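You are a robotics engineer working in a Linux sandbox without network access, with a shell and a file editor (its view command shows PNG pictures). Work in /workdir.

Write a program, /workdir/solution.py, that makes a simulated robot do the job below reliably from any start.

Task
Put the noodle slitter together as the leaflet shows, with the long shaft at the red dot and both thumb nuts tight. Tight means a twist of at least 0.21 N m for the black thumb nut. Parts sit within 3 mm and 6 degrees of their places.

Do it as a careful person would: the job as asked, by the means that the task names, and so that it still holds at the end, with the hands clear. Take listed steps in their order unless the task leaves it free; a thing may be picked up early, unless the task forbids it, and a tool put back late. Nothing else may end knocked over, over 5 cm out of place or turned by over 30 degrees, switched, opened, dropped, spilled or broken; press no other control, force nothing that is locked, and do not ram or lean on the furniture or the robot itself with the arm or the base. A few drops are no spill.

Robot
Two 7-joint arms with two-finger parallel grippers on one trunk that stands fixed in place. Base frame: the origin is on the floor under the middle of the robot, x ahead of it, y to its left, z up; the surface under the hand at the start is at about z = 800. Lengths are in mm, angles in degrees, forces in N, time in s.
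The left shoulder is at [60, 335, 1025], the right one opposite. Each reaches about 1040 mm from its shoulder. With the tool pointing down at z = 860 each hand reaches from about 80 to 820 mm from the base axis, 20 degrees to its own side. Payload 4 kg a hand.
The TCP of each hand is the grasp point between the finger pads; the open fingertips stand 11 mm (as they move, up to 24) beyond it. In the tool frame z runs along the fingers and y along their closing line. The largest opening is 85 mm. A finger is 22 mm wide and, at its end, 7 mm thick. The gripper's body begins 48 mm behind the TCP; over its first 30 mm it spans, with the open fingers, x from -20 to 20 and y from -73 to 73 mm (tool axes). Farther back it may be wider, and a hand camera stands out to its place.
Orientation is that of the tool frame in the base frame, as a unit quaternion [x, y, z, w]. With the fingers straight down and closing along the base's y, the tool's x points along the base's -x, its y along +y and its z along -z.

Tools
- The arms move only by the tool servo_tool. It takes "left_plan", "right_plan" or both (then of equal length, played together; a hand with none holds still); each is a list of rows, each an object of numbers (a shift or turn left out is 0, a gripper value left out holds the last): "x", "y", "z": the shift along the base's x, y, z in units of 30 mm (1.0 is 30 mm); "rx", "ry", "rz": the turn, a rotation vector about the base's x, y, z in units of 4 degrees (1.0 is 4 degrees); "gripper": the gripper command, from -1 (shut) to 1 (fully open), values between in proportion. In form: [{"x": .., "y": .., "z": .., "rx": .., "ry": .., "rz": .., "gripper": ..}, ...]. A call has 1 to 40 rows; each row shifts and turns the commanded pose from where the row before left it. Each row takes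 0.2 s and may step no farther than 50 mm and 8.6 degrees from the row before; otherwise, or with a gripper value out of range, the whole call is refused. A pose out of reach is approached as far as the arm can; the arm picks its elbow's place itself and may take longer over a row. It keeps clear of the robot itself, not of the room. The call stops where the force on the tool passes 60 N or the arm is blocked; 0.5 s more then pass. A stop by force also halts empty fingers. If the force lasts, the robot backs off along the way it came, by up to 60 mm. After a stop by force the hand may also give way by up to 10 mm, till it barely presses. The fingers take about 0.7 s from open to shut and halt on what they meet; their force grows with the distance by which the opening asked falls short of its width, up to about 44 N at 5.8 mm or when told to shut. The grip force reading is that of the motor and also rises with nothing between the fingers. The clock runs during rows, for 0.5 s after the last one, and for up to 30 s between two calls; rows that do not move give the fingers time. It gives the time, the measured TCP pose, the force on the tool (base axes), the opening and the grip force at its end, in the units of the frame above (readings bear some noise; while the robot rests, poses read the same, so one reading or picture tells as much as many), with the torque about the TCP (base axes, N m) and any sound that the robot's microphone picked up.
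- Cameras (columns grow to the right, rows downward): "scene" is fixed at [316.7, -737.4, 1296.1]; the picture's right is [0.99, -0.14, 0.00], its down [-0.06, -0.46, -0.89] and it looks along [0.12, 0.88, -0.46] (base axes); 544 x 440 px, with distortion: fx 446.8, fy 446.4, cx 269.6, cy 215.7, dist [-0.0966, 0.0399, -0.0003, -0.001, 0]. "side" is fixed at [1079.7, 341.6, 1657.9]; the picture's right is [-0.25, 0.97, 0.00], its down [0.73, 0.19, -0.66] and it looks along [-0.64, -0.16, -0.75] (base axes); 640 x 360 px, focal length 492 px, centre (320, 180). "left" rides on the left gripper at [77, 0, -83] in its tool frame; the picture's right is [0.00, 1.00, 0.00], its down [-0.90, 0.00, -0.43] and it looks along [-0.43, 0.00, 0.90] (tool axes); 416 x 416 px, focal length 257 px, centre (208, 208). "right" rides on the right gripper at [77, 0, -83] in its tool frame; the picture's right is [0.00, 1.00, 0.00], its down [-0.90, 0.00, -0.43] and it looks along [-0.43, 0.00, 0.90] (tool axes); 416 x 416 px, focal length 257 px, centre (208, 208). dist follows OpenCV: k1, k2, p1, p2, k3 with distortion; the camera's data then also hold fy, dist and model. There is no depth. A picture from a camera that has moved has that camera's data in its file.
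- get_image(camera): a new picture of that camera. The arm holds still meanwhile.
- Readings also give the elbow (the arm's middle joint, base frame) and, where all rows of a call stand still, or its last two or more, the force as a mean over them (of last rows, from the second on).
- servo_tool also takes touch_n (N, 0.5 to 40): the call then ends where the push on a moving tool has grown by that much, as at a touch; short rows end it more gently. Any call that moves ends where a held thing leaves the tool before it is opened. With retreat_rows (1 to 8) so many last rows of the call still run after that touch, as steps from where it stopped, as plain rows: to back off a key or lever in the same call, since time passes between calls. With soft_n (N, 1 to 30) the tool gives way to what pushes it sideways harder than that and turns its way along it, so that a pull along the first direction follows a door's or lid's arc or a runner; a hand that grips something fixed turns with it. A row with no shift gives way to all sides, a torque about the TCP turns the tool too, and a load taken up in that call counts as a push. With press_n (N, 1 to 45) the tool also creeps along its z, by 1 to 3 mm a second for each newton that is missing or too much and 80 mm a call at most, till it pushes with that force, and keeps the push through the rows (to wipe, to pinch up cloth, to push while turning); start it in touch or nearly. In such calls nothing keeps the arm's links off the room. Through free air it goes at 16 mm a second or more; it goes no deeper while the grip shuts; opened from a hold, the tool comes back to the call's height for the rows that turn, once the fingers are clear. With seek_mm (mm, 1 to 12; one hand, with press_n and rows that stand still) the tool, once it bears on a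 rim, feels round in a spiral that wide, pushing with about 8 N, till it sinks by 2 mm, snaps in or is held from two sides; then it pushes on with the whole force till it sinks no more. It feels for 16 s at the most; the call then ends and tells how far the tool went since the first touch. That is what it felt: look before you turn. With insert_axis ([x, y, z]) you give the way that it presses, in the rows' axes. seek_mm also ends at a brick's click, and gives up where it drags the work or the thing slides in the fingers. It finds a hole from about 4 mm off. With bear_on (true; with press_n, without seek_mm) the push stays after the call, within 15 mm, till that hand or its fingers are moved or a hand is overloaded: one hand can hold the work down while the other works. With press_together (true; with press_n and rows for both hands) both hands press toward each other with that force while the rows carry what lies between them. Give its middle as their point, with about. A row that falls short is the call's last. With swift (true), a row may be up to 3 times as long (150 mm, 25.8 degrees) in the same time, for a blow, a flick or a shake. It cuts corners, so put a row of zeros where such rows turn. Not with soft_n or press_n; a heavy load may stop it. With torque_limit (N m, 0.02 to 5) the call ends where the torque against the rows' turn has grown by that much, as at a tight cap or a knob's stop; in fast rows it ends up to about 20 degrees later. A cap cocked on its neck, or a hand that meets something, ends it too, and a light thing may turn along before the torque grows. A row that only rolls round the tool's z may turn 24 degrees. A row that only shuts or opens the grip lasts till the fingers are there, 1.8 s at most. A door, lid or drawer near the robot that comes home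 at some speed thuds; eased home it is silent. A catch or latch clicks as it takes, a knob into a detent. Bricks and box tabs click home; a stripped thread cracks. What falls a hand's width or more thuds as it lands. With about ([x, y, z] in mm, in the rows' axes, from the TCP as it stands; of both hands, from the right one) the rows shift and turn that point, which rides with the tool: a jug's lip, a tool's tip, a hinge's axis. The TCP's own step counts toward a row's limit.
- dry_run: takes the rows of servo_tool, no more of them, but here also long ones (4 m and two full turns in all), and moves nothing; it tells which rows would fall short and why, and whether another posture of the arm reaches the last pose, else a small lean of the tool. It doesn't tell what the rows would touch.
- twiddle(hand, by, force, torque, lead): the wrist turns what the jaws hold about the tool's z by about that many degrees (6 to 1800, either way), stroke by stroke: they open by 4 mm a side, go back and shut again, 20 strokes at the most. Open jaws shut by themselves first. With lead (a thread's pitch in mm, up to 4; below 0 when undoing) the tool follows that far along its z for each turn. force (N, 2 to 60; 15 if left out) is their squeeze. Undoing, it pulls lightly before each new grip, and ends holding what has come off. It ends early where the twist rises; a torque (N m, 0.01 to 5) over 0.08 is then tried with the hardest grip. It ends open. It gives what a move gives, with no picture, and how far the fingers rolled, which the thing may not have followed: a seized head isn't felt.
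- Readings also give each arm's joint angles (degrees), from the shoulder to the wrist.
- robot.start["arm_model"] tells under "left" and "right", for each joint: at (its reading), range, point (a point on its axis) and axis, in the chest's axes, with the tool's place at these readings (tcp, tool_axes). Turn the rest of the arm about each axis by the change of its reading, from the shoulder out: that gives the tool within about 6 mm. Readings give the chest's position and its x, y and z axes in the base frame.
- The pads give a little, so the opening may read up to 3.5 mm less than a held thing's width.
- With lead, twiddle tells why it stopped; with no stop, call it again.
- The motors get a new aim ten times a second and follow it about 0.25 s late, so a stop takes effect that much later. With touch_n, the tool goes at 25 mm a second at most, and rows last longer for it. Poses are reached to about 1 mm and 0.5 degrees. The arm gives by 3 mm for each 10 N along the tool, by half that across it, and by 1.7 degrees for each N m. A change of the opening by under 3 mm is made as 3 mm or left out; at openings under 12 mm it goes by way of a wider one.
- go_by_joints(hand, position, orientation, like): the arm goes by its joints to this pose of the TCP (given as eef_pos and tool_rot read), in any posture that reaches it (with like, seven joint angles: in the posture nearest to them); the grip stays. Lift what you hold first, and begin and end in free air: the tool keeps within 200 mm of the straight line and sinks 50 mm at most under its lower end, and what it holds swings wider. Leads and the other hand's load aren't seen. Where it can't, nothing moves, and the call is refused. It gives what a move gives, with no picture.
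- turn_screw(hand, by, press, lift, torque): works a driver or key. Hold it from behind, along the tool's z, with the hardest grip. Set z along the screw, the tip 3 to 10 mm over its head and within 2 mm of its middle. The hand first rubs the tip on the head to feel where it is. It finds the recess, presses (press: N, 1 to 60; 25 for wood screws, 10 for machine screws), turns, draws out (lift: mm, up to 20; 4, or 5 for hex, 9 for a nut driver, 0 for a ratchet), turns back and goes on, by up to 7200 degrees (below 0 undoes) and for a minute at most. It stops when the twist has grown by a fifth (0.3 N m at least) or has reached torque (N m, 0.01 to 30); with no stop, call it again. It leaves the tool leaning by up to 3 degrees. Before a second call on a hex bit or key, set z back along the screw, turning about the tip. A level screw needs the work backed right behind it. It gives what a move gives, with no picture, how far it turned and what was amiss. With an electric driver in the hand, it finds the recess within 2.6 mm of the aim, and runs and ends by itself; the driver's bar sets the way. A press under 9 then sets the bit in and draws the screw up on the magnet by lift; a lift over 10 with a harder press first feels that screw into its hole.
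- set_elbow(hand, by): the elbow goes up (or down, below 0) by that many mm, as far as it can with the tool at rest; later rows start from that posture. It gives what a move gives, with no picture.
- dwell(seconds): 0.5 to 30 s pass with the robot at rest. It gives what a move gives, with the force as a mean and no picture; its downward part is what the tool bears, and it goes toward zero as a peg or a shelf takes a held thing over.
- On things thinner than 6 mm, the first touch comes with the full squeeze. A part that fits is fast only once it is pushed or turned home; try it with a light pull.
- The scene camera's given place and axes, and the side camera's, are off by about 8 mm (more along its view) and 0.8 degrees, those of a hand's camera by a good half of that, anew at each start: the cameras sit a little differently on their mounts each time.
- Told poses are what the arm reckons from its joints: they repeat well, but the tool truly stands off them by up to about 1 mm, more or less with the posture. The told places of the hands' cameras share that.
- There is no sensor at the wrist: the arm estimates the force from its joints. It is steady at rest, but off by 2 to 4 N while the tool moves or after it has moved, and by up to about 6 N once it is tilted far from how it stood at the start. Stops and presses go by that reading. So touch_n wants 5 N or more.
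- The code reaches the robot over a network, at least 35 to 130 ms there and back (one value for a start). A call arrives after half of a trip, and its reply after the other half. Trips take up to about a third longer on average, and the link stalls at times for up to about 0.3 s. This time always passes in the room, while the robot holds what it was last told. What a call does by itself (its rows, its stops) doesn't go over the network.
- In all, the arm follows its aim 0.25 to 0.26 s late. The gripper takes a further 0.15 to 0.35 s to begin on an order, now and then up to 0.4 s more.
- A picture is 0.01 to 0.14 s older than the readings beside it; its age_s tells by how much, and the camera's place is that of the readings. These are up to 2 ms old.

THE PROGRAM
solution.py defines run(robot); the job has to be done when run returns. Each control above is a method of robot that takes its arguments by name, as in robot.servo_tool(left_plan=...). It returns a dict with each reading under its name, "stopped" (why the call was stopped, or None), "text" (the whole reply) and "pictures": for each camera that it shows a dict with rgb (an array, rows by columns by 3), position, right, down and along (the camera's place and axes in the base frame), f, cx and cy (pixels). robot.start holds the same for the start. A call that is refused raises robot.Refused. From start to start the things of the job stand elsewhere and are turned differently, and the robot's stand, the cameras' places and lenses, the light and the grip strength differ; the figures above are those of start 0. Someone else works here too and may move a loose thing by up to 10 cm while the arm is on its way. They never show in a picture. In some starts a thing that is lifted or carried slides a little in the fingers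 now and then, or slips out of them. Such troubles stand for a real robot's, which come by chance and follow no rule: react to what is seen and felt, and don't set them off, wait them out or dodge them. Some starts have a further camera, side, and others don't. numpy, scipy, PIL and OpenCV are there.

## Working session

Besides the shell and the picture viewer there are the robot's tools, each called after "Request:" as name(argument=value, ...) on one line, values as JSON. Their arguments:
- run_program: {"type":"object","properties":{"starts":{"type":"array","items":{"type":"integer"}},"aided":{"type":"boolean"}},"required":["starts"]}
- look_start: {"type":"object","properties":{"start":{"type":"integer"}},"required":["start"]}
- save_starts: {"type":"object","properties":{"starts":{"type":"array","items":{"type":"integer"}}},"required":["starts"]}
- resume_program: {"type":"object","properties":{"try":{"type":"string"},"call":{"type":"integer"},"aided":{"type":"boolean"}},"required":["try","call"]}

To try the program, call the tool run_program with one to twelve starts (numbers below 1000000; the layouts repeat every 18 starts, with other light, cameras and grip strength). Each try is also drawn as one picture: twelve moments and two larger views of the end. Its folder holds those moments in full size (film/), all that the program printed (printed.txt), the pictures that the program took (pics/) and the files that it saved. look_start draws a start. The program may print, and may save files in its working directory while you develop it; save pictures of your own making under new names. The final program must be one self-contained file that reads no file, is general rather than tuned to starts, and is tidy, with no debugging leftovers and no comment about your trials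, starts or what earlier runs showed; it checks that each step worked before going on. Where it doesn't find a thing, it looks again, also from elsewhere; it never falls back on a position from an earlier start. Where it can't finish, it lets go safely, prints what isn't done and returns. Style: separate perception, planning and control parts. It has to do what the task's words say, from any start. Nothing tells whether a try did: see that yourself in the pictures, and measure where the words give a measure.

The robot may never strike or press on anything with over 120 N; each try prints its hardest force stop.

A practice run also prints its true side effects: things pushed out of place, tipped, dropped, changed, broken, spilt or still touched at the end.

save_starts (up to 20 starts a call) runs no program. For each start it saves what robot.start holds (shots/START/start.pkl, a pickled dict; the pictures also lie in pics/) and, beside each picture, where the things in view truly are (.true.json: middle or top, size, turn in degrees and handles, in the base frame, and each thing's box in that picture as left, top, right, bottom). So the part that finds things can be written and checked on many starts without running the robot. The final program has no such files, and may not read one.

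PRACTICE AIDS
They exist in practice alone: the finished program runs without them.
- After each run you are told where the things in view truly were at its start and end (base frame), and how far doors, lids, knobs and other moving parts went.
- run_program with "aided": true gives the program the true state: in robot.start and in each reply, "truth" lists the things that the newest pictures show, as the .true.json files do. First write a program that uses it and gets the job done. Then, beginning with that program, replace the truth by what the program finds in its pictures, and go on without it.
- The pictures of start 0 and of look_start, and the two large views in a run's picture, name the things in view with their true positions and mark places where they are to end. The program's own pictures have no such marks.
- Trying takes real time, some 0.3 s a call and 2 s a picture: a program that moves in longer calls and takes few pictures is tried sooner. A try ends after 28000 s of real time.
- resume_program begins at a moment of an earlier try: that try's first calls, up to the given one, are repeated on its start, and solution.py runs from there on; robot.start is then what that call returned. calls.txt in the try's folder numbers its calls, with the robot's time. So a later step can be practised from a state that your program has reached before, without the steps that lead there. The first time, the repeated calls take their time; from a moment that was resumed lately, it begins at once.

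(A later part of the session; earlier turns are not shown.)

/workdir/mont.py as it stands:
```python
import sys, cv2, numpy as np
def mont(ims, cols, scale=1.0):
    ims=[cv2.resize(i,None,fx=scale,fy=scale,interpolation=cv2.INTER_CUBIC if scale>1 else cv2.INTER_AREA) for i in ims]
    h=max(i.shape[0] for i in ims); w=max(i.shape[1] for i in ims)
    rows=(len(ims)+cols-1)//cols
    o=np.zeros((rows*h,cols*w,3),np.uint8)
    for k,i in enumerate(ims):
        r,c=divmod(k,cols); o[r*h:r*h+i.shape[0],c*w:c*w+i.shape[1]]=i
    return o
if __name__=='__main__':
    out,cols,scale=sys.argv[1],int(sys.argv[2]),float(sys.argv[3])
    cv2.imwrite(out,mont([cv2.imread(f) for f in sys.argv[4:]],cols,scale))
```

```bash
cd /workdir && sed -n 1,310p src/e_act.py
```

```text
# ======================================================================================
# Control
# ======================================================================================

TABLE_GUESS = 800.0
TOUCH = 8.0
PALM_ROOM = 43.0
NUT_LEAD, NUT_TWIST, NUT_SNUG = 1.25, 0.35, 25.0
ATTEMPTS = 5
PECKS = [(0, 0), (1.4, 0), (-1.4, 0), (0, 1.3), (0, -1.3), (1.4, 1.3), (-1.4, -1.3), (1.4, -1.3), (-1.4, 1.3),
         (2.8, 0), (-2.8, 0)]
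PARKED = {"left": Pose(np.array([330.0, 520.0, 1120.0]), 180), "right": Pose(np.array([330.0, -480.0, 1120.0]), 180)}
OVERVIEWS = {"right": [(x, -280, 300, 180, -25) for x in (330, 590)],
             "left": [(x, y, 300, 180, -25) for x, y in ((330, 560), (590, 560), (590, 280), (590, 0), (330, 0), (330, 280))]}
TURNED_VIEWS = {"right": [(400, -120, 210, yaw, 0) for yaw in (90, 180, 290)],
                "left": [(420, 200, 200, yaw, 0) for yaw in (290, 200, 110, 20)] + [(560, 200, 230, 15, 25)]}


class Arm:
    """One arm with its gripper and its camera; `load` is the thing that it holds, in the tool's axes."""

    def __init__(self, robot, side):
        self.robot, self.side = robot, side
        self.mount = np.zeros(6)
        self.load, self.load_width = None, 0.0
        self.read(robot.start)

    def read(self, reply):
        self.pos = np.array(reply[self.side + "_eef_pos"], float)
        self.rot = Rotation.from_quat(reply[self.side + "_tool_rot"])
        self.opening = float(reply[self.side + "_gripper_width"])
        self.joints = np.array(reply[self.side + "_joint angles"], float)

    @property
    def twist(self):
        """How far the joints that roll the upper arm and the forearm stand from their middle."""
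        return float(np.abs(self.joints[[2, 4]]).max())

    @property
    def pose(self):
        yaw, pitch, _ = (self.rot * FINGERS_DOWN.inv()).as_euler("ZYX", degrees=True)
        return unwound(self.side, Pose(self.pos, yaw, -pitch))

    @property
    def held(self):
        return self.load and self.load.out_of(self.pos, self.rot)

    def hold(self, body):
        self.load, self.load_width = body.into(self.pos, self.rot), self.opening

    def boxes(self):
        return np.vstack([hand_boxes(self.opening)] + ([box_round(self.load)] if self.load else []))

    def call(self, control, **arguments):
        """Uses one of the robot's controls; gives the reason if it was stopped."""
        try:
            reply = getattr(self.robot, control)(**arguments)
        except self.robot.Refused as refusal:
            raise Trouble(f"the robot refused: {refusal}") from refusal
        self.read(reply)
        return reply["stopped"]

    def play(self, rows, **options):
        for first in range(0, len(rows), 40):
            stopped = self.call("servo_tool", **{self.side + "_plan": rows[first:first + 40]}, **options)
            self.check_load(settle=bool(stopped))
            if stopped:
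                return stopped
        return None

    def check_load(self, settle):
        if self.load and settle:
            self.call("dwell", seconds=0.5)
        if self.load and self.opening < self.load_width / 2:
            kind, self.load = self.load.kind, None
            raise Trouble(f"the {kind} slipped out of the fingers")

    def follow(self, poses, opening=None, rest=1, **options):
        rows, pos, rot = [], self.pos, self.rot
        for pose in poses:
            values = np.r_[(pose.pos - pos) / 30, (pose.rot * rot.inv()).as_rotvec(degrees=True) / 4]
            rows.append(dict(zip(("x", "y", "z", "rx", "ry", "rz"), map(float, values))))
            pos, rot = pose.pos, pose.rot
        if opening is not None:
            rows[-1]["gripper"] = opening / 42.5 - 1
        return self.play(rows + [{}] * rest, **options)

    def take_posture(self, pose, joints):
        """Goes to the pose with about these joint angles; tells whether the robot found a way."""
        try:
            self.read(self.robot.go_by_joints(hand=self.side, position=pose.pos.tolist(),
                                              orientation=pose.rot.as_quat().tolist(), like=joints))
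        except self.robot.Refused:
            return False
        self.check_load(settle=False)
        return True

    def is_at(self, goal):
        return np.linalg.norm(self.pos - goal.pos) < 5 and (self.rot * goal.rot.inv()).magnitude() < 0.05

    def straight(self, goal, pace):
        start = self.pose
        return start.steps_to(Pose(goal.pos, start.yaw + wrap(goal.yaw - start.yaw), goal.lean), pace)

    def go(self, goal, pace=30.0):
        """Moves straight to the goal, through free air."""
        stopped = self.follow(self.straight(goal, pace))
        if stopped:
            raise Trouble(f"the {self.side} arm was stopped: {stopped}")

    def feel(self, goal, pace=5.0, force=TOUCH):
        """Moves gently to the goal; tells whether it touched something on the way."""
        return bool(self.follow(self.straight(goal, pace), rest=0, touch_n=force))

    def line_up(self, goal, within):
        """Comes down onto the goal, again if it misses it sideways."""
        self.go(goal, 10)
        for _ in range(3):
            if span(self.pos, goal.pos) > within or abs(wrap(self.pose.yaw - goal.yaw)) > within:
                self.go(goal.raised(4), 10)
                self.go(goal, 10)

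    def grip(self, opening):
        self.play([{"gripper": opening / 42.5 - 1}, {}])

    def release(self):
        self.load = None
        self.grip(min(self.opening + 16, 85))

    def rise(self, height):
        self.go(self.pose.raised(height))

    def look(self, past_load=False):
        picture = self.robot.get_image(camera=self.side)["pictures"][self.side]
        hand = hand_outline(self.opening) + ([self.load.hull()] if past_load and self.load else [])
        return View(picture, self.mount, self.pos, hand)


class Fitter:
    """Carries out the job: the left arm assembles, the right one fetches what lies too far away."""

    def __init__(self, robot):
        self.arms = {side: Arm(robot, side) for side in ("right", "left")}
        self.arm = self.arms["left"]
        self.scene = Scene(TABLE_GUESS)
        self.steps = leaflet_steps()
        self.entered = False

    # ---- Getting about ----------------------------------------------------------------

    def travel(self, arm, goal, opening=None):
        for other in self.arms.values():
            if other is not arm:
                self.park(other)
        self.cross(arm, goal, opening)

    def park(self, arm):
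        if span(arm.pos, PARKED[arm.side].pos) > 30 or arm.pos[2] < PARKED[arm.side].pos[2] - 30:
            self.cross(arm, PARKED[arm.side])

    def cross(self, arm, goal, opening=None):
        """Goes to the goal above all things, untwisting the arm where that is needed."""
        if arm.twist > (110 if arm.load else 80):
            self.untwist(arm, goal)
        self.fly(arm, goal, opening)
        if arm.twist > 120 or not arm.is_at(goal):
            self.untwist(arm, goal)
            self.fly(arm, goal, opening)
        if not arm.is_at(goal):
            raise Trouble(f"the {arm.side} arm does not get there")

    def fly(self, arm, goal, opening=None):
        poses = route(arm.side, arm.pose, goal, arm.boxes(), self.scene, bool(arm.load))
        stopped = arm.follow(poses, None if arm.load else opening, rest=2)
        if stopped:
            raise Trouble(f"the {arm.side} arm was stopped: {stopped}")

    def untwist(self, arm, goal):
        way = bearing(goal.pos - SHOULDERS[arm.side])
        for turn in (0, 25, -25):
            pose, joints = easy_posture(arm.side, way + turn, self.scene.table)
            self.fly(arm, pose)
            if arm.take_posture(pose, joints):
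                return

    # ---- Looking round ----------------------------------------------------------------

    def tour(self, arm, stops):
        views = []
        for x, y, height, yaw, lean in stops:
            self.travel(arm, Pose(np.array([x, y, self.scene.table + height]), yaw, lean), 85)
            views.append(arm.look(past_load=True))
        return views

    def get_ready(self):
        """Brings the arms into a known posture, finds all things and calibrates the cameras on them."""
        scene = self.scene
        for side, arm in self.arms.items():
            arm.take_posture(*easy_posture(side, bearing(PARKED[side].pos - SHOULDERS[side]), scene.table))
        views = {side: self.tour(arm, OVERVIEWS[side] + TURNED_VIEWS[side]) for side, arm in self.arms.items()}
        for side, arm in self.arms.items():
            arm.mount, scene.table = rough_mount(views[side], TABLE_GUESS)
        leaflet = find_leaflet(views["left"], scene.table)
        if leaflet is not None:
            scene.leaflet = leaflet
        scene.take_stock(views["left"] + views["right"])
        rise = self.feel_table() - scene.table
        self.arm.mount = refine_mount(self.arm.mount, views["left"], scene.bodies(), rise)
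        scene.table += rise
        scene.leaflet += rise * UP
        helper = self.arms["right"]
        helper.mount = refine_mount(helper.mount, views["right"], [body.copy() for body in scene.bodies()], 0.0)
        scene.take_stock(views["left"] + views["right"])
        if not scene.lacking():
            scene.note_background([view for side in views for view in views[side][:len(OVERVIEWS[side])]])

    def feel_table(self):
        """The table's height: the lower of two touches, since one may land on an overlooked part."""
        arm, touches = self.arm, []
        for place in bare_places(self.scene, arm.pos, apart=200)[:2]:
            above = Pose(place + (fingertip(20) + 30) * UP, 180)
            self.travel(arm, above, 20)
            if not arm.feel(above.raised(-55), 2, 6):
                raise Trouble("the table is not where the pictures show it")
            touches.append(arm.pos[2] - fingertip(arm.opening))
            arm.go(above)
        low, high = min(touches), max(touches)
        return (low + high) / 2 if high - low < 2 else low

    def survey(self, thorough):
        """Finds all things anew; gives the views from above."""
        above, more = [], []
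        for side, arm in self.arms.items():
            above += self.tour(arm, OVERVIEWS[side])
            more += self.tour(arm, TURNED_VIEWS[side] * thorough)
        self.scene.take_stock(above + more)
        return above

    def look_round(self, near, lowest, obstacles):
        side, poses = viewpoints(near, self.scene.table, lowest, obstacles)
        views = []
        for pose in poses:
            self.travel(self.arms[side], pose, 85)
            views.append(self.arms[side].look())
        return views

    def examine(self, near, kinds):
        """A part of one of these kinds that lies about here in any pose, or None."""
        scene = self.scene
        views = self.look_round(near, ABOVE_CRANK - 20, scene.obstacles())
        score, part = max((scene.find_stray(kind, views, near) for kind in set(kinds)), key=lambda pair: pair[0])
        if score < STRAY_MATCH - 0.05:
            return None
        views = self.look_round(part.middle, 70, np.vstack([scene.obstacles(), part.hull()]))
        score, part = scene.find_stray(part.kind, views, part.middle)
        return part if score > STRAY_MATCH else None

    # ---- Picking up -------------------------------------------------------------------

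    def pick(self, arm, part, grasp):
        scene = self.scene
        self.travel(arm, grasp.raised(HOVER), grasp_opening(part))
        skew = grasp.yaw - part.yaw
        if not scene.refit_loose(part, arm.look()):
            raise Trouble(f"the {part.kind} is not where it was")
        yaw = part.yaw + skew if part.kind in ("plate", "crank") else grasp.yaw
        if part.kind == "gear":
            yaw += wrap(part.yaw + TOOTH_PITCH / 2 - yaw, TOOTH_PITCH)
        self.close_on(arm, part, grasp_pose(part, yaw, grasp.lean), WIDTH[part.kind])
        self.lift(arm, part)

    def lift(self, arm, part):
        self.scene.loose.remove(part)
        arm.go(arm.pose.raised(30), 10)

    def close_on(self, arm, part, grasp, width, hold=(0, 0, 0)):
        """Lowers the open fingers round the part and shuts them; they centre it at `hold`, in its own axes."""
        arm.go(grasp.raised(25))
        if arm.feel(grasp):
            raise Trouble(f"the fingers met something beside the {part.kind}")
        arm.grip(0)
        if abs(arm.opening + 1.5 - width) > 3.5:
            raise Trouble(f"the fingers missed the {part.kind}")
        if part.kind == "plate":
            part.rot = turned(part.yaw + wrap(arm.pose.yaw - part.yaw, 180))
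        arm.hold(part)
        arm.load.pos[1] -= arm.load.at(hold)[1]

    def set_down(self, arm, near):
        """Puts the load on a bare place that the left arm reaches; gives it as it stands there."""
        goal = plan_set_down(arm.side, arm.load, self.scene, near)
        self.travel(arm, goal.raised(20))
        arm.feel(goal.raised(-8), 2, 6)
        part = arm.held
        part.pos[2] += self.scene.table - part.hull()[:, 2].min()
        arm.release()
        self.scene.loose.append(part)
        arm.go(arm.pose.raised(HOVER), 15)
        return part

    def set_right(self, part):
        """Turns a fallen part, by a quarter turn at a time, till it is seen to stand upright on the table."""
        scene = self.scene
        for _ in range(ATTEMPTS):
            scene.loose.append(part)
            if stands_right(part, scene.table):
                return
            side, grasp, hold, width = plan_righting(part, scene)
            arm = self.arms[side]
            self.travel(arm, grasp.raised(HOVER), width + 14)
```

```bash
cd /workdir && sed -n 310,610p src/e_act.py; cat build.py; cat debug_tail.py; cat x_drop2.py
```

```text
            self.travel(arm, grasp.raised(HOVER), width + 14)
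            self.close_on(arm, part, grasp, width, hold)
            self.lift(arm, part)
            part = self.set_down(arm, part.pos)
            scene.loose.remove(part)
            if not (part := self.examine(part.middle, [part.kind])):
                break
        raise Trouble("a fallen part could not be set upright")

    def gather(self, known, views):
        """Looks closely at parts that are not where they were known to be, and searches for those that lack."""
        scene = self.scene
        places = [part.middle for part in known if part.kind in RACK_PLACES and part.kind in scene.lacking()]
        places += scene.unexplained(views)[:4] + [scene.frame.at((x, 0, 0)) for x in (50, -50)]
        moved = [part for part in scene.loose
                 if not scene.in_rack(part) and not any(alike(part, other) for other in known)]
        scene.loose = [part for part in scene.loose if part not in moved]
        for part in moved:
            self.set_right(self.examine(part.middle, [part.kind]) or part)
        for near in places:
            if scene.lacking() and (part := self.examine(near, scene.lacking())):
                self.set_right(part)

    def fetch(self, kind):
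        """Takes a part of this kind into the left hand; the right arm or a leaning hand brings a far one nearer."""
        scene = self.scene
        parts = sorted((part for part in scene.loose if part.kind == kind),
                       key=lambda part: span(part.pos, scene.frame.pos))
        if not parts:
            raise Trouble(f"no {kind} is in sight")
        for part in parts:
            plan = plan_grasp("left", part, scene)
            if plan and plan[1] > 2:
                return self.pick(self.arm, part, plan[0])
        plans = [(plan, side) for side in (["left"] if kind in RACK_PLACES else self.arms)
                 if (plan := plan_grasp(side, parts[0], scene, (0, -8, -16, -24, 8, 16)))]
        if not plans:
            raise Trouble(f"the {kind} is out of reach")
        (grasp, _), side = max(plans, key=lambda entry: min(entry[0][1], 10) - abs(entry[0][0].lean) / 4)
        self.pick(self.arms[side], parts[0], grasp)
        if kind in RACK_PLACES:
            return None
        part = self.set_down(self.arms[side], parts[0].pos)
        plan = plan_grasp("left", part, scene)
        if not plan:
            raise Trouble(f"the {kind} is out of reach")
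        return self.pick(self.arm, part, plan[0])

    # ---- Fitting parts ----------------------------------------------------------------

    def sight(self, place, level, ahead=0.0, aside=0.0, yaw=None):
        """Holds the load above its place, and measures both it and the frame in one picture."""
        arm, scene = self.arm, self.scene
        yaw = frame_yaw("left", scene.frame) if yaw is None else yaw
        above = scene.frame.at((*place.pos[:2], level)) + ahead * heading(yaw) + aside * heading(yaw + 90)
        self.travel(arm, tool_for(arm.load, above, yaw))
        view = arm.look()
        if place.kind not in TIPS:
            arm.hold(find_load(arm.held, view, arm.pose.yaw))
        if not scene.refit_frame(view, arm.held, keep_yaw=True):
            raise Trouble("the frame is not where it was")
        return view

    def shaft_tip(self, place, view):
        """The top of the shaft that runs through this place; the shaft may lean in its socket."""
        shaft = next(part for part in self.scene.built if part.kind in TIPS and span(part.pos, place.pos) < 5)
        tip, score = find_tip(TIPS[shaft.kind], self.scene.on_frame(shaft).top, view, 8)
        if score < LEAST_MATCH:
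            raise Trouble(f"the top of the {shaft.kind} is not to be seen")
        return tip

    def over(self, point, yaw=None):
        return tool_for(self.arm.load, point, frame_yaw("left", self.scene.frame) if yaw is None else yaw)

    def yaw_for(self, yaw, period):
        """The tool's yaw that gives the load this yaw, up to its symmetry."""
        return self.arm.pose.yaw + wrap(yaw - self.arm.held.yaw, period)

    def enter(self, mouth, depth, gap=3.0, within=0.6):
        """Lowers the load past the pose where it begins to go on; if it bears there, tries again close by."""
        arm = self.arm
        arm.go(mouth.raised(max(arm.pos[2] - mouth.pos[2] - 5, gap + 7)))
        for ahead, aside in PECKS:
            aim = mouth.shifted(ahead * heading(mouth.yaw) + aside * heading(mouth.yaw + 90))
            arm.line_up(aim.raised(gap), within)
            if not arm.feel(aim.raised(-depth), 2, 6) or arm.pos[2] < mouth.pos[2] - 4:
                self.entered = True
                return
            arm.go(aim.raised(gap + 4), 10)
        raise Trouble(f"the {arm.load.kind} did not go on")

    def lower(self, seat, pace=3.0):
        """Lowers the load till it bears; tells whether that is at its seat."""
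        self.arm.feel(seat.raised(-6), pace)
        return self.arm.pos[2] < seat.pos[2] + 2.5

    def push_home(self, seat, pace=3.0):
        """Lowers the load to its seat, feeling round for the way if it catches."""
        arm = self.arm
        if not (self.lower(seat, pace) or self.lower(seat, pace)):
            arm.play([{}] * 3, press_n=10, seek_mm=2)
            if not self.lower(seat, pace) and arm.pos[2] > seat.pos[2] + 4:
                raise Trouble(f"the {arm.load.kind} stands {arm.pos[2] - seat.pos[2]:.0f} mm too high")

    def fit_shaft(self, place):
        arm, scene = self.arm, self.scene
        spot = bare_places(scene, scene.frame.pos)[0]
        self.travel(arm, tool_for(arm.load, spot + 60 * UP, bearing(spot - scene.frame.pos)))
        arm.hold(find_load(arm.held, arm.look(), arm.pose.yaw))
        self.sight(place, SOCKET_TOP + 20)
        seat = self.over(scene.frame.at(place.pos))
        self.enter(seat.raised(SOCKET_TOP - BASE_TOP), 7)
        self.push_home(seat)

    def fit_disc(self, place):
        arm, scene = self.arm, self.scene
        tip = self.shaft_tip(place, self.sight(place, CROSSING, ahead=30))
        meshing = place.kind == scene.built[-1].kind == "gear"
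        yaw = self.yaw_for(scene.frame.yaw + TOOTH_PITCH / 2 - scene.built[-1].yaw, TOOTH_PITCH) if meshing else None
        self.enter(self.over(tip.pos, yaw), 8)
        seat = self.over(scene.frame.at(place.pos), yaw)
        lowest = tip.pos[2] - PALM_ROOM
        if meshing:
            self.mesh(seat)
        elif seat.pos[2] - 6 > lowest:
            self.push_home(seat, 5)
        else:
            arm.feel(seat.raised(lowest - seat.pos[2]))

    def mesh(self, seat):
        """Lowers a gear into the teeth of its mate, turning it a little when teeth meet."""
        arm = self.arm
        for turn in (0, 7.5, -7.5, 11, 4, -4):
            turned_seat = self.over(arm.load.out_of(seat.pos, seat.rot).pos, seat.yaw + turn)
            if turn:
                arm.go(turned_seat.raised(DISC_HEIGHT + 3), 5)
            if self.lower(turned_seat):
                return
        raise Trouble("the gears do not mesh")

    def fit_plate(self, place):
        frame = self.scene.frame
        self.sight(place, CROSSING, aside=55)
        seat = self.over(frame.at(place.pos), self.yaw_for(frame.yaw, 180))
        self.enter(seat.raised(STUD_TOP - SHOULDER_TOP), 12, gap=18, within=0.35)
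        self.push_home(seat)

    def fit_bush(self, place):
        view = self.sight(place, CROSSING, ahead=30)
        self.enter(self.over(self.shaft_tip(place, view).pos), 7)
        seat = self.over(self.scene.frame.at(place.pos))
        self.arm.feel(seat.raised(PLATE_TOP - BUSH_LEVEL + 2), 3)
        self.push_home(seat, 2)

    def fit_nut(self, place):
        arm, frame = self.arm, self.scene.frame
        view = self.sight(place, CROSSING, ahead=30)
        stud = frame.at((*place.pos[:2], STUD_TOP))
        tip, score = find_tip("stud tip", stud, view, 3)
        self.enter(self.over(tip.pos if score > LEAST_MATCH else stud), 15)
        self.screw_down()

    def screw_down(self):
        """Turns the held nut till it takes the twist, then snugs it up with the hardest grip."""
        arm, yaw = self.arm, self.arm.pose.yaw
        arm.load = None
        for _ in range(6):
            stopped = arm.call("twiddle", hand=arm.side, by=1800, force=15, torque=NUT_TWIST, lead=NUT_LEAD)
            if stopped:
                break
        if "torque asked" not in (stopped or ""):
            raise Trouble(f"the nut did not get tight: {stopped}")
        arm.follow(arm.pose.steps_to(unwound(arm.side, Pose(arm.pos, yaw)), 10))
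        arm.grip(0)
        arm.go(Pose(arm.pos, yaw - NUT_SNUG))

    def fit_crank(self, place):
        arm, frame = self.arm, self.scene.frame
        goal = frame.yaw + place.yaw
        yaw = self.yaw_for(goal, 360)
        knob_in_view = abs(wrap(yaw - goal)) > 90
        view = self.sight(place, CROSSING, ahead=30 * (not knob_in_view), aside=40 * knob_in_view, yaw=yaw)
        tip = self.shaft_tip(place, view)
        yaw = self.yaw_for(goal + wrap(tip.yaw - goal, 90), 360)
        self.enter(self.over(tip.pos, yaw), 8)
        self.push_home(self.over(frame.at(place.pos), yaw))
        self.aim_crank(place)

    def aim_crank(self, place):
        """Turns the held crank, and its shaft with it, the way that the leaflet shows."""
        arm = self.arm
        arm.go(self.over(arm.held.pos + 0.5 * UP, self.yaw_for(self.scene.on_frame(place).yaw, 360)))

    def refit(self, part, place):
        """Takes hold of a part that is on the frame but not yet home, and brings it there."""
        arm, body = self.arm, self.scene.on_frame(part)
        plan = plan_grasp("left", body, self.scene)
        if not plan or plan[1] < 1:
            raise Trouble(f"there is no room to take hold of the {part.kind}")
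        self.travel(arm, plan[0].raised(HOVER), grasp_opening(body))
        self.close_on(arm, body, plan[0], WIDTH[part.kind])
        seat = self.over(np.r_[arm.held.pos[:2], self.scene.on_frame(place).pos[2]], arm.pose.yaw)
        if part.kind == "nut":
            self.screw_down()
        elif part.kind == "gear":
            self.mesh(seat)
        else:
            self.push_home(seat)
        if part.kind == "crank":
            self.aim_crank(place)

    def find_built(self, place):
        """The part at or above its place, looked for from both sides if need be; None if it is not there."""
        arm, scene = self.arm, self.scene
        yaw = frame_yaw("left", scene.frame)
        level = ABOVE_CRANK if place.kind == "crank" else CROSSING + 25
        for aside in (25, -25):
            self.travel(arm, Pose(scene.frame.at((*place.pos[:2], level)) + aside * heading(yaw + 90), yaw), 85)
            view = arm.look()
            if scene.refit_frame(view, scene.on_frame(place)):
                if part := scene.find_built(place, view, EXPECTED_MATCH if self.entered else SURE_MATCH):
                    return part
        return None

    # ---- The job ----------------------------------------------------------------------

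    def fit_part(self, place):
        ways = {"short shaft": self.fit_shaft, "long shaft": self.fit_shaft, "plate": self.fit_plate,
                "bush": self.fit_bush, "nut": self.fit_nut, "crank": self.fit_crank}
        self.entered = False
        if not self.arm.load:
            self.fetch(place.kind)
        ways.get(place.kind, self.fit_disc)(place)

    def recover(self, place, failures):
        """Finds all things anew; gives the part if it is on the frame. A load that failed twice is put down."""
        scene = self.scene
        for arm in self.arms.values():
            if not arm.load:
                arm.release()
        known = scene.loose
        views = self.survey(thorough=failures > 1)
        for arm in self.arms.values():
            if arm.load and (failures > 1 or arm is not self.arm):
                known.append(self.set_down(arm, arm.pos))
        if self.arm.load:
            return None
        part = self.find_built(place) if place.kind in scene.lacking() else None
        if not part:
            self.gather(known, views)
        return part

    def build(self, place):
        for failures in range(ATTEMPTS):
            try:
                part = failures and self.recover(place, failures)
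                if not part:
                    self.fit_part(place)
                elif part.kind == "nut" or not sits_right(part, place):
                    self.refit(part, place)
                self.arm.release()
                self.arm.rise(70 if place.kind == "crank" else 40)
                part = self.find_built(place)
                if not (part and sits_right(part, place)):
                    raise Trouble(f"the {place.kind} is not at its place")
                self.scene.built.append(as_built(part, place))
                return
            except Trouble as trouble:
                print(f"Trouble with the {place.kind}: {trouble}")
        raise Trouble(f"the {place.kind} could not be fitted")

    def assemble(self):
        for place in self.steps[len(self.scene.built):]:
            self.build(place)

    def withdraw(self):
        for arm in self.arms.values():
            if arm.load:
                self.set_down(arm, arm.pos)
            arm.release()
            self.park(arm)


def run(robot):
    fitter = Fitter(robot)
    for stage in ((fitter.get_ready, fitter.assemble), (fitter.withdraw,)):
        try:
            for work in stage:
                work()
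        except Trouble as trouble:
            print("Stopped:", trouble)
    missing = [place.kind for place in fitter.steps[len(fitter.scene.built):]]
    print("Not fitted: " + ", ".join(missing) if missing else "The slitter is assembled.")
#!/usr/bin/env python3
"""build.py final | build.py dev [run_folder call] [extra.py]"""
import sys, glob, pickle
src=''.join(open(f).read() for f in sorted(glob.glob('/workdir/src/[a-z]_*.py')))
a=sys.argv[1:]
if a[0]=='dev':
    extra=''.join(open(x).read() for x in a if x.endswith('.py')); a=[x for x in a if not x.endswith('.py')]
    res=None
    if len(a)>1:
        fh=open(f'/workdir/runs/{a[1]}/states.pkl','rb')
        while True:
            try: n,st=pickle.load(fh)
            except EOFError: break
            if n==int(a[2]): res=(n,st)
        assert res
        import os, zlib, numpy as np
        f=f'/workdir/runs/{a[1]}/background.npy'
        res+=(zlib.compress(pickle.dumps((np.load(f)*50).clip(0,255).astype(np.uint8),2)) if os.path.exists(f) else None,)
    src+='\n'+extra+f'\n_RESUME = {res!r}\n'.replace('np.float64','float')+open('/workdir/debug_tail.py').read()
compile(src,'solution.py','exec')
open('/workdir/solution.py','w').write(src)


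# ---------------------------------------------------------------- DEV ONLY
import pickle, traceback, sys, builtins, time as _time
np.set_printoptions(precision=2, suppress=True, linewidth=200)
_D = {"n": 0, "fitter": None, "truth": None, "seeks": [], "said": []}
def _log(*a):
    with open("log.txt", "a") as fh: builtins.print(*a, file=fh)
def print(*a):
    _log(">>", *a); _D["said"].append(f"#{_D['n']} " + " ".join(map(str, a))[:110])
def _pack(b): return None if b is None else (b.kind, b.pos.tolist(), b.rot.as_quat().tolist())
def _unpack(t): return None if t is None else Body(t[0], np.array(t[1]), Rotation.from_quat(t[2]))
def _state(f):
    s = f.scene
    return dict(table=s.table, outline=None if s.outline is None else s.outline.tolist(), frame=_pack(s.frame), rack=_pack(s.rack),
                leaflet=s.leaflet.round(1).tolist(), loose=[_pack(b) for b in s.loose], built=[_pack(b) for b in s.built], yaws=list(s.frame_yaws),
                entered=f.entered, mounts={k: a.mount.tolist() for k, a in f.arms.items()}, loads={k: _pack(a.load) for k, a in f.arms.items()})
def _restore(f, d):
    s = f.scene
    s.table, s.outline, s.frame, s.rack = d["table"], np.array(d["outline"]), _unpack(d["frame"]), _unpack(d["rack"])
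    s.frame_yaws = d.get("yaws", [])
    s.leaflet = np.array(d["leaflet"]).reshape(-1, 3); s.loose = [_unpack(b) for b in d["loose"]]; s.built = [_unpack(b) for b in d["built"]]
    for k, a in f.arms.items(): a.mount = np.array(d["mounts"][k]); a.load = _unpack(d["loads"][k]); a.load_width = a.opening
    f.entered = d.get("entered", False)
def _short(t): return (t or "").replace('stopped in ', '').replace('the force on the tool changed by as much as was asked', 'TOUCH').split("; the commanded")[0]
class _Robot:
    def __init__(self, robot): self._r = robot; self.start = robot.start; self.Refused = robot.Refused
    def __getattr__(self, name):
        def call(**k):
            r = getattr(self._r, name)(**k); _D["n"] += 1
            if "clock" in r: _D["clock"] = r["clock"]
            if name == "get_image": _D["truth"] = r.get("truth")
            opts = {a: b for a, b in k.items() if not a.endswith("_plan") and a not in ("position", "orientation", "like", "camera", "hand")}
            side = k.get("hand") or ("right" if "right_plan" in k else "left")
            extra = " | ".join(l for l in r["text"].split("\n") if l and not l.startswith(("left", "right", "chest", "clock", "stopped")))[:300] if name != "get_image" else ""
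            if name not in ("get_image", "dwell") and (opts or r.get("stopped") or extra):
                went = [l[-22:] for l in r["text"].split("\n") if "went since" in l]
                _log(f"  #{_D['n']} {name} {opts} pos {r[side+'_eef_pos']} F {r[side+'_ft_force']} Tz {r[side+'_wrist_torque'][2]} w {r[side+'_gripper_width']} stop={_short(r.get('stopped'))} {went or ''} {extra}")
            elif name == "dwell" and extra: _log(f"  #{_D['n']} dwell {extra}")
            if "seek_mm" in k: _D["seeks"].append(f's{len(_D["fitter"].scene.built)}')
            return r
        return call
_NAMES = {"ring": "ring", "spacer": "spacer", "gear": "gear", "bush": "bush", "nut": "nut", "plate": "plate", "short shaft": "short", "long shaft": "long", "crank": "crank", "frame": "frame", "rack": "rack"}
def _true(body):
    T = _D["truth"]
    if isinstance(T, dict): T = T.get("things", [])
    T = [t for t in T or [] if _NAMES.get(body.kind, "?") in t["name"]]
    if not T: return ""
    c = body.at((0, 0, HEIGHT[body.kind] / 2)); t = min(T, key=lambda t: np.linalg.norm(np.array(t["centre"]) - c))
    return f" TRUE {t['centre']} foot {t['foot_top_z'][0]} yaw {t['yaw']} tilt {t['tilt']}"
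_look = Arm.look
def _look2(self, *a, **k):
    v = _look(self, *a, **k); v.n = _D["n"]
    pic = dict(rgb=np.asarray(v.raw["rgb"]), **{k: v.raw[k] for k in ("position", "right", "down", "along", "f", "cx", "cy")})
    pic["rgb"] = cv2.imencode(".png", pic["rgb"])[1].tobytes()
    with open("looks.pkl", "ab") as fh:
        pickle.dump(dict(n=v.n, side=self.side, pic=pic, pos=self.pos, rot=self.rot.as_quat(), opening=self.opening, hand=v.hand, truth=_D["truth"], state=_state(_D["fitter"]), why=sys._getframe(1).f_code.co_name), fh)
    return v
Arm.look = _look2
_vinit = View.__init__
def _vinit2(self, picture, *a): self.raw = picture; _vinit(self, picture, *a)
View.__init__ = _vinit2
_fit = fit
def fit(body, views, leeway, others=(), **k):
    b0 = body.copy(); m = _fit(body, views, leeway, others, **k)
    why = sys._getframe(1).f_code.co_name
    if len(views) == 1 and why != "find_stray" and not (why == "find_built" and m < 0.5 and sys._getframe(1).f_locals.get("height")) and why not in ("rating", "<lambda>", "<listcomp>", "<genexpr>", "find_tip"):
        _log(f"  fit#{views[0].n} {why} {body.kind} m={m:.2f} pos {body.pos} d {body.pos-b0.pos} yaw {body.yaw:.1f} ({wrap(body.yaw-b0.yaw):+.1f}) tilt {body.tilt:.1f}{_true(body)}")
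        with open("fits.pkl", "ab") as fh: pickle.dump(dict(n=views[0].n, why=why, before=_pack(b0), after=_pack(body), m=m, others=[_pack(o) for o in others if o is not body]), fh)
    return m
_ftip = find_tip
def find_tip(kind, near, view, *a, **k):
    tip, m = _ftip(kind, near, view, *a, **k)
    if tip:
        _log(f"  tip#{view.n} {kind} m={m:.2f} off {_D['fitter'].scene.frame.rot.inv().apply(tip.pos-near)} yaw {tip.yaw:.1f}")
        with open("fits.pkl", "ab") as fh: pickle.dump(dict(n=view.n, why="tip", before=_pack(tip), after=_pack(tip), m=m, others=[]), fh)
    return tip, m
_grip = Arm.grip
def _grip2(self, opening):
    _grip(self, opening); _log(f"  #{_D['n']} grip {opening:.0f} -> {self.opening} pos {self.pos}" + (f" load underside {self.held.pos[2] - _D['fitter'].scene.table:.1f}" if self.load else ""))
Arm.grip = _grip2
_rel = Arm.release
def _rel2(self):
    if self.load: _log(f"  release {self.load.kind} at {_D['fitter'].scene.frame.local(self.held.pos)}")
    _rel(self)
Arm.release = _rel2
_line = Arm.line_up
def _line2(self, goal, *a, **k):
    if sys._getframe(1).f_locals.get("ahead") or sys._getframe(1).f_locals.get("aside"): _D["seeks"].append(len(_D["fitter"].scene.built))
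    n = _D["n"]; _line(self, goal, *a, **k); _log(f"  #{_D['n']} line_up in {_D['n']-n}: err {self.pos-goal.pos} yaw {wrap(self.pose.yaw-goal.yaw):.2f} lean {goal.lean:.1f}")
Arm.line_up = _line2
def _mark(name):
    orig = getattr(Fitter, name)
    def wrapped(self, *a, **k):
        _log(f"== call {_D['n']} t={_D.get('clock')} step {len(self.scene.built)} {name} {getattr(a[0], 'kind', a[0]) if a else ''}")
        with open("states.pkl", "ab") as fh: pickle.dump((_D["n"], _state(self)), fh)
        return orig(self, *a, **k)
    setattr(Fitter, name, wrapped)
_mark("build"); _mark("recover")
_stray = Scene.find_stray
def _stray2(self, kind, views, near):
    s, b = _stray(self, kind, views, near); alt = {}
    for q, w in self.rated[1:]:
        k = int(round(w.tilt / 10) * 10); alt[k] = max(alt.get(k, 0), round(q, 2))
    _log(f"STRAY {kind} {_D['n']} {np.round(near).tolist()} views {[v.n for v in views]} {s:.2f}", b and f"{b.middle} tilt {b.tilt:.0f} to {bearing(b.rot.apply(UP)):.0f} {_true(b)}", sorted(alt.items(), key=lambda p: -p[1])[:4])
    return s, b
Scene.find_stray = _stray2
_noteb = Scene.note_background
def _noteb2(self, views):
    _noteb(self, views); np.save("background.npy", self.background)
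Scene.note_background = _noteb2
_unex = Scene.unexplained
def _unex2(self, views):
    plan, c = self.clutter(views); r = plan.peaks(c - self.background, 0.1, 70); _log("  PLACES", [(p[:2].round().tolist(), round(s, 2)) for p, s in r[:7]]); return [p for p, _ in r]
Scene.unexplained = _unex2
_right = plan_righting
def plan_righting(part, scene):
    w = _right(part, scene); _log(f"  RIGHTING {part.kind} tilt {part.tilt:.0f}: {w}"); return w
_setd = Fitter.set_down
def _setd2(self, arm, near):
    b = _setd(self, arm, near); _log(f"  #{_D['n']} SET DOWN {b.kind} {b.middle} tilt {b.tilt:.0f} lean {arm.pose.lean:.0f}"); return b
Fitter.set_down = _setd2
_untw = Fitter.untwist
def _untw2(self, arm, goal):
    j = arm.joints; _untw(self, arm, goal); _log(f"  #{_D['n']} untwist {arm.side} load={arm.load and arm.load.kind} {j.round()} -> {arm.joints.round()}"); _D["untw"] = _D.get("untw", 0) + 1
Fitter.untwist = _untw2
_stock = Scene.take_stock
def _stock2(self, views, *a, **k):
    _stock(self, views, *a, **k)
    kinds = [b.kind for b in self.loose + self.built]
    lack = {k: n - kinds.count(k) for k, n in COUNT.items() if n != kinds.count(k)}
    _log("  stock", f"table {self.table:.1f}", self.frame and (self.frame.pos, round(self.frame.yaw, 1)), self.rack and (self.rack.pos, round(self.rack.yaw, 1)), len(self.loose), "built", len(self.built), "lack", lack)
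Scene.take_stock = _stock2
_finit = Fitter.__init__
def _finit2(self, robot):
    _finit(self, robot); _D["fitter"] = self
    if _RESUME:
        if _RESUME[2]: self.scene.background = pickle.loads(__import__("zlib").decompress(_RESUME[2])).astype(np.float32) / 50
        _D["n"] = _RESUME[0]; _restore(self, _RESUME[1]); self.get_ready = lambda: None
Fitter.__init__ = _finit2
_run = run
def run(robot):
    try: _run(_Robot(robot))
    except Exception: _log(traceback.format_exc()); _D["said"].append(traceback.format_exc()[-500:])
    builtins.print("\n".join(_D["said"][-8:]))
    builtins.print("END calls", _D["n"], "t", _D.get("clock"), "pecks", _D["seeks"], "untwists", _D.get("untw"))
    _log("END calls", _D["n"], "t", _D.get("clock"), "seeks", _D["seeks"])
def _assemble(self):
    """practice only: drop parts on purpose and let the recovery set them right"""
    arm, scene = self.arm, self.scene
    rng = np.random.default_rng(int(scene.frame.pos[0] * 10) % 1000)
    for kind in KINDS:
        place = next(p for p in self.steps if p.kind == kind)
        try:
            with open("states.pkl", "ab") as fh: pickle.dump((_D["n"], _state(self)), fh)
            _log(f"== call {_D['n']} DROPTEST {kind}")
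            self.fetch(kind)
            spot = bare_places(scene, scene.frame.pos + [-60, 0, 0])[0]
            yaw, tilt, z = bearing(spot - SHOULDERS["left"]) + 180 + rng.uniform(-60, 60), rng.uniform(25, 45), rng.uniform(50, 100)
            if kind in TIPS: z, tilt = 12, 30
            self.travel(arm, tool_for(arm.load, spot + z * UP, yaw, tilt if kind != "plate" else 10))
            arm.release(); arm.call("dwell", seconds=2); arm.rise(60)
            _log("DROP", kind, _D["n"], spot)
        except Trouble as t:
            _log("trouble", kind, t); arm.release()
        for failures in (1,):
            try:
                with open("states.pkl", "ab") as fh: pickle.dump((_D["n"], _state(self)), fh)
                for a in self.arms.values():
                    if a.load: self.set_down(a, a.pos)
                    a.release()
                known = scene.loose; keep = [p for p in known if p.kind in RACK_PLACES and not scene.in_rack(p) and stands_right(p, scene.table)]
                views = self.survey(False); scene.loose += keep
                self.gather(known, views)
                print("RESULT", kind, "lacking", scene.lacking())
                if not scene.lacking(): break
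            except Trouble as t:
                print("trouble", kind, t)
KINDS = ("short shaft", "long shaft", "crank", "nut", "bush")
Fitter.assemble = _assemble
```

```bash
cd /workdir && ls runs | tail -30 && grep -n "RIGHTING\|>>\|SET DOWN" runs/018_start40/log.txt | cut -c1-260 | head -50; cat ed.py; cat t17.py
```

```text
009_start0
010_start3
011_start3
012_start3
013_start18
013_start19
013_start20
013_start21
013_start22
013_start23
013_start24
013_start25
014_start21
015_start26
015_start27
015_start28
015_start29
015_start30
015_start31
015_start32
015_start33
016_start34
016_start35
016_start36
017_start37
017_start38
017_start39
018_start40
018_start41
018_start42
22:  RIGHTING short shaft tilt 90: ('right', Pose(pos=array([471.92, 103.34, 827.22]), yaw=151.01132360783768, lean=np.float64(36.0)), (0, 0, 78), 12.0)
25:>> trouble short shaft the right arm does not get there
43:  RIGHTING short shaft tilt 90: ('left', Pose(pos=array([457.84, 110.64, 826.08]), yaw=150.38404816502288, lean=np.float64(4.0)), (0, 0, 46), 12.0)
49:  #178 SET DOWN short shaft [482.88  47.16 805.76] tilt 90 lean 4
52:  RIGHTING short shaft tilt 90: ('left', Pose(pos=array([479.94,  54.92, 824.75]), yaw=59.36449821773207, lean=np.float64(-52.0)), (0, 0, 46), 12.0)
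58:  #206 SET DOWN short shaft [533.71  88.07 805.68] tilt 90 lean -52
61:  RIGHTING short shaft tilt 90: ('left', Pose(pos=array([526.33,  90.26, 824.75]), yaw=-134.11986708751263, lean=np.float64(-52.0)), (0, 0, 46), 12.0)
67:  #233 SET DOWN short shaft [540.63 109.32 854.23] tilt 0 lean 38
75:  RIGHTING long shaft tilt 90: ('left', Pose(pos=array([229.96, 489.2 , 827.22]), yaw=340.53924675053, lean=np.float64(36.0)), (0, 0, 78), 12.0)
78:>> trouble long shaft the fingers missed the long shaft
96:  RIGHTING long shaft tilt 90: ('left', Pose(pos=array([229.46, 489.35, 827.22]), yaw=340.5739070964012, lean=np.float64(36.0)), (0, 0, 78), 12.0)
99:>> trouble crank the fingers missed the long shaft
118:  RIGHTING long shaft tilt 90: ('left', Pose(pos=array([229.78, 489.16, 827.22]), yaw=340.60670888005893, lean=np.float64(36.0)), (0, 0, 78), 12.0)
121:>> trouble nut the fingers missed the long shaft
139:  RIGHTING bush tilt 180: ('left', Pose(pos=array([468.15, 159.54, 827.23]), yaw=np.float64(105.0), lean=np.float64(32.0)), (0, 0, 13.5), 26.0)
145:  #467 SET DOWN bush [561.43 583.64 812.29] tilt 90 lean -58
148:  RIGHTING bush tilt 90: ('left', Pose(pos=array([569.79, 575.54, 831.32]), yaw=134.44883034332963, lean=np.float64(32.0)), (0, 0, 13.5), 26.0)
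154:  #494 SET DOWN bush [555.02 590.   808.72] tilt 0 lean -58
162:  RIGHTING long shaft tilt 90: ('left', Pose(pos=array([230.83, 489.82, 827.22]), yaw=339.770223353548, lean=np.float64(36.0)), (0, 0, 78), 12.0)
165:>> trouble bush the fingers missed the long shaft
169:>> Not fitted: short shaft, long shaft, ring, spacer, ring, spacer, ring, spacer, ring, spacer, ring, spacer, gear, gear, plate, bush, bush, nut, nut, crank
B,C,D,E='/workdir/src/b_shapes.py','/workdir/src/c_see.py','/workdir/src/d_plan.py','/workdir/src/e_act.py'
A='/workdir/src/a_head.py'; T='/workdir/debug_tail.py'
def sub(path, a, b):
    s=open(path).read(); assert s.count(a)==1, (path,a,s.count(a)); open(path,'w').write(s.replace(a,b))
def between(path, a, b, new):
    s=open(path).read(); i=s.index(a); j=s.index(b,i) if b else len(s); open(path,'w').write(s[:i]+new+s[j:])
"""strips of lying shafts (true pose) from the close views"""
from dev import *
import re,sys
S=lib(); out=[]
for run in sorted(glob.glob('runs/018_*')):
    L=None
    for l in open(run+'/log.txt'):
        m=re.match(r'STRAY (\w+ shaft) (\d+) (\[.*?\]) views (\[.*?\]) (\S+) \[(.*?)\] tilt (\d+) to (\S+) +TRUE (\[.*?\]) foot \S+ yaw (\S+) tilt (\d+)',l)
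        if m and float(m[5])>0.4 and int(m[11])>80 and np.linalg.norm(np.array(eval(m[9]))-np.array(m[6].split(),float))<15:
            L=L or looks(run[5:]); ns=eval(m[4])
            out.append(dict(run=run[5:],kind=m[1],ns=ns,near=eval(m[3]),mid=np.array(m[6].split(),float),to=float(m[8]),true=np.array(eval(m[9])),tyaw=float(m[10])+90,low=L[ns[0]]['pos'][2]<960 or L[ns[-1]]['pos'][2]<960,recs=[L[n] for n in ns]))
pickle.dump(out,open('/tmp/lying.pkl','wb'))
print(len(out),[(o['run'][-2:],o['kind'][0],o['ns'][0],o['low']) for o in out])
ims=[]; seen=[]
for o in out:
    if not o['low'] or any(np.linalg.norm(o['true']-t)<8 for t in seen): continue
    seen.append(o['true'])
    if len(seen)>7: break
    a=S.heading(o['tyaw']); b=S.heading(o['tyaw']+90)
    ss,tt=np.meshgrid(np.arange(-80,80,0.4),np.arange(-15,15,0.4))
    for r in o['recs'][:4]+[None]*(4-len(o['recs'])):
        if r is None: ims.append(np.zeros_like(ims[0])); continue
        v=mkview(S,r); im=v.sample(np.ascontiguousarray(raw(r)),v.project(o['true']+ss[...,None]*a+tt[...,None]*b))
        cv2.putText(im,f"{o['run'][-2:]} {o['kind'][0]} {r['n']}",(2,10),0,.35,(0,0,255)); ims.append(im)
cv2.imwrite('v/a.png',mont(ims,4))
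```

```bash
cd /workdir && grep -h "slipped\|does not sit" runs/01[0-5]*/log.txt | sort | uniq -c | sort -rn; ls -d runs/01[0-5]* | wc -l; for d in runs/01[0-5]*; do echo -n "$d: "; grep -c "slipped" $d/log.txt | tr '\n' ' '; tail -1 $d/log.txt | cut -c1-100; done
```

```text
      4 >> Trouble with the ring: the ring slipped out of the fingers
      2 >> Trouble with the spacer: the spacer slipped out of the fingers
      2 >> Trouble with the long shaft: the long shaft slipped out of the fingers
20
runs/010_start3: runs/011_start3: runs/012_start3: runs/013_start18: 1 END calls 393 t 697.8 seeks []
runs/013_start19: 0 END calls 237 t 593.0 seeks [1, 1, 1, 1]
runs/013_start20: 1 END calls 536 t 1086.2 seeks [1]
runs/013_start21: 0 END calls 374 t 776.8 seeks []
runs/013_start22: 0 END calls 555 t 1371.6 seeks []
runs/013_start23: 0 END calls 553 t 984.7 seeks []
runs/013_start24: 0 END calls 278 t 637.9 seeks [0, 0]
runs/013_start25: 0 END calls 565 t 1527.4 seeks [14, 19, 19]
runs/014_start21: 0 END calls 206 t 433.3 seeks []
runs/015_start26: 1 END calls 234 t 568.9 seeks []
runs/015_start27: 0 END calls 486 t 1312.0 seeks [17]
runs/015_start28: 1 END calls 520 t 1338.8 seeks [14]
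runs/015_start29: 2 END calls 544 t 1380.3 seeks ['s10', 's14', 18, 19]
runs/015_start30: 1 END calls 537 t 1110.5 seeks [12, 12, 's12', 's12']
runs/015_start31: 0 END calls 615 t 1574.8 seeks [14]
runs/015_start32: 0 END calls 453 t 1167.6 seeks [0, 's14']
runs/015_start33: 1 END calls 485 t 973.1 seeks []grep: runs/010_start3/log.txt: No such file or directory
tail: cannot open 'runs/010_start3/log.txt' for reading: No such file or directory
grep: runs/011_start3/log.txt: No such file or directory
tail: cannot open 'runs/011_start3/log.txt' for reading: No such file or directory
grep: runs/012_start3/log.txt: No such file or directory
tail: cannot open 'runs/012_start3/log.txt' for reading: No such file or directory
```

```bash
cd /workdir && cat dev.py && python3 t17.py | cut -c1-900
```

```text
import json, glob, numpy as np, cv2
from scipy.spatial.transform import Rotation as Rot
np.set_printoptions(precision=2,suppress=True,linewidth=200)
def load(path):
    d=json.load(open(path[:-4]+'.json'))
    for k in ('position','right','down','along'): d[k]=np.array(d[k])
    d['rgb']=cv2.imread(path)[...,::-1].copy(); d['path']=path
    return d
def grid(img,x0,y0,x1,y1,s=8,step=10):
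    c=cv2.resize(img[y0:y1,x0:x1,::-1],None,fx=s,fy=s,interpolation=cv2.INTER_CUBIC)
    for x in range((x0//step+1)*step,x1,step):
        X=int((x-x0+.5)*s); cv2.line(c,(X,0),(X,8),(0,255,255),1); cv2.putText(c,str(x),(X-12,20),0,.35,(0,255,255))
    for y in range((y0//step+1)*step,y1,step):
        Y=int((y-y0+.5)*s); cv2.line(c,(0,Y),(8,Y),(0,255,255),1); cv2.putText(c,str(y),(10,Y+4),0,.35,(0,255,255))
    return c
import pickle, time
from mont import mont
def lib(*names):
    import sys, types
    src=''.join(open(f).read() for f in (names or sorted(glob.glob('/workdir/src/[a-z]_*.py'))))
    open('/tmp/sol_lib.py','w').write(src)
    sys.path.insert(0,'/tmp'); import importlib; return importlib.import_module('sol_lib')
def truth(s):
    return json.load(open(f'/workdir/shots/{s%18}/pics/000_scene.true.json'))['things']
def overlay(S,view,bodies,s=2,others=None,crop=None,mask=False):
    im=cv2.resize(view.rgb[...,::-1].clip(0,255).astype(np.uint8),None,fx=s,fy=s,interpolation=cv2.INTER_CUBIC)
    if mask:
        m=cv2.resize(view.clear,None,fx=s,fy=s)<0.5; im[m,1]=np.minimum(im[m,1].astype(int)+50,255)
    for b in bodies:
        _,px,_=S.visible_edges(b,view,bodies if others is None else others)
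        for p in px: cv2.circle(im,tuple(((p+.5)*s*16-8).round().astype(int)),12,(0,255,0),-1,cv2.LINE_AA,4)
    if crop is not None:
        c=((view.project(crop[0])+.5)*s).astype(int); r=crop[1]
        im=cv2.copyMakeBorder(im,r,r,r,r,0); c=np.clip(c,0,int(416*s)); im=im[c[1]:c[1]+2*r,c[0]:c[0]+2*r]
    return im
def records(path):
    out=[]
    with open(path,'rb') as fh:
        while True:
            try: out.append(pickle.load(fh))
            except EOFError: return out
def unpack(S,t): return None if t is None else S.Body(t[0],np.array(t[1]),Rot.from_quat(t[2]))
def looks(run): return {r['n']:r for r in records(f'/workdir/runs/{run}/looks.pkl')}
def mkview(S,r,mount=None):
    p=dict(r['pic']); p['rgb']=cv2.imdecode(np.frombuffer(p['rgb'],np.uint8),1)
    return S.View(p,np.array(r['state']['mounts'][r['side']]) if mount is None else mount,r['pos'],r.get('hand') or S.hand_outline(r['opening']))
def mkscene(S,d):
    s=S.Scene(d['table']); s.outline=None if d['outline'] is None else np.array(d['outline']); s.frame=unpack(S,d['frame']); s.rack=unpack(S,d['rack'])
    s.leaflet=np.array(d['leaflet']).reshape(-1,3); s.loose=[unpack(S,b) for b in d['loose']]; s.built=[unpack(S,b) for b in d['built']]
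    return s
def raw(r): return cv2.imdecode(np.frombuffer(r['pic']['rgb'],np.uint8),1)[...,::-1]
35 [('40', 's', 94, np.False_), ('40', 's', 103, np.True_), ('40', 's', 151, np.False_), ('40', 's', 162, np.True_), ('40', 's', 180, np.False_), ('40', 's', 189, np.True_), ('40', 's', 208, np.False_), ('40', 's', 217, np.True_), ('40', 'l', 269, np.False_), ('40', 'l', 278, np.True_), ('40', 'l', 324, np.False_), ('40', 'l', 335, np.True_), ('40', 'l', 382, np.False_), ('40', 'l', 393, np.True_), ('40', 'l', 514, np.False_), ('40', 'l', 523, np.True_), ('41', 's', 76, np.False_), ('41', 's', 86, np.True_), ('41', 's', 105, np.False_), ('41', 's', 114, np.True_), ('41', 'l', 183, np.False_), ('41', 'l', 194, np.True_), ('41', 'l', 234, np.False_), ('41', 'l', 312, np.False_), ('41', 'l', 321, np.True_), ('41', 'l', 370, np.False_), ('41', 'l', 379, np.True_), ('41', 'l', 497, np.False_), ('41', 'l', 506, np.True_), ('42', 's', 75, np.False_), ('42', 's', 86, np.True_), ('42', 's', 104, 
```

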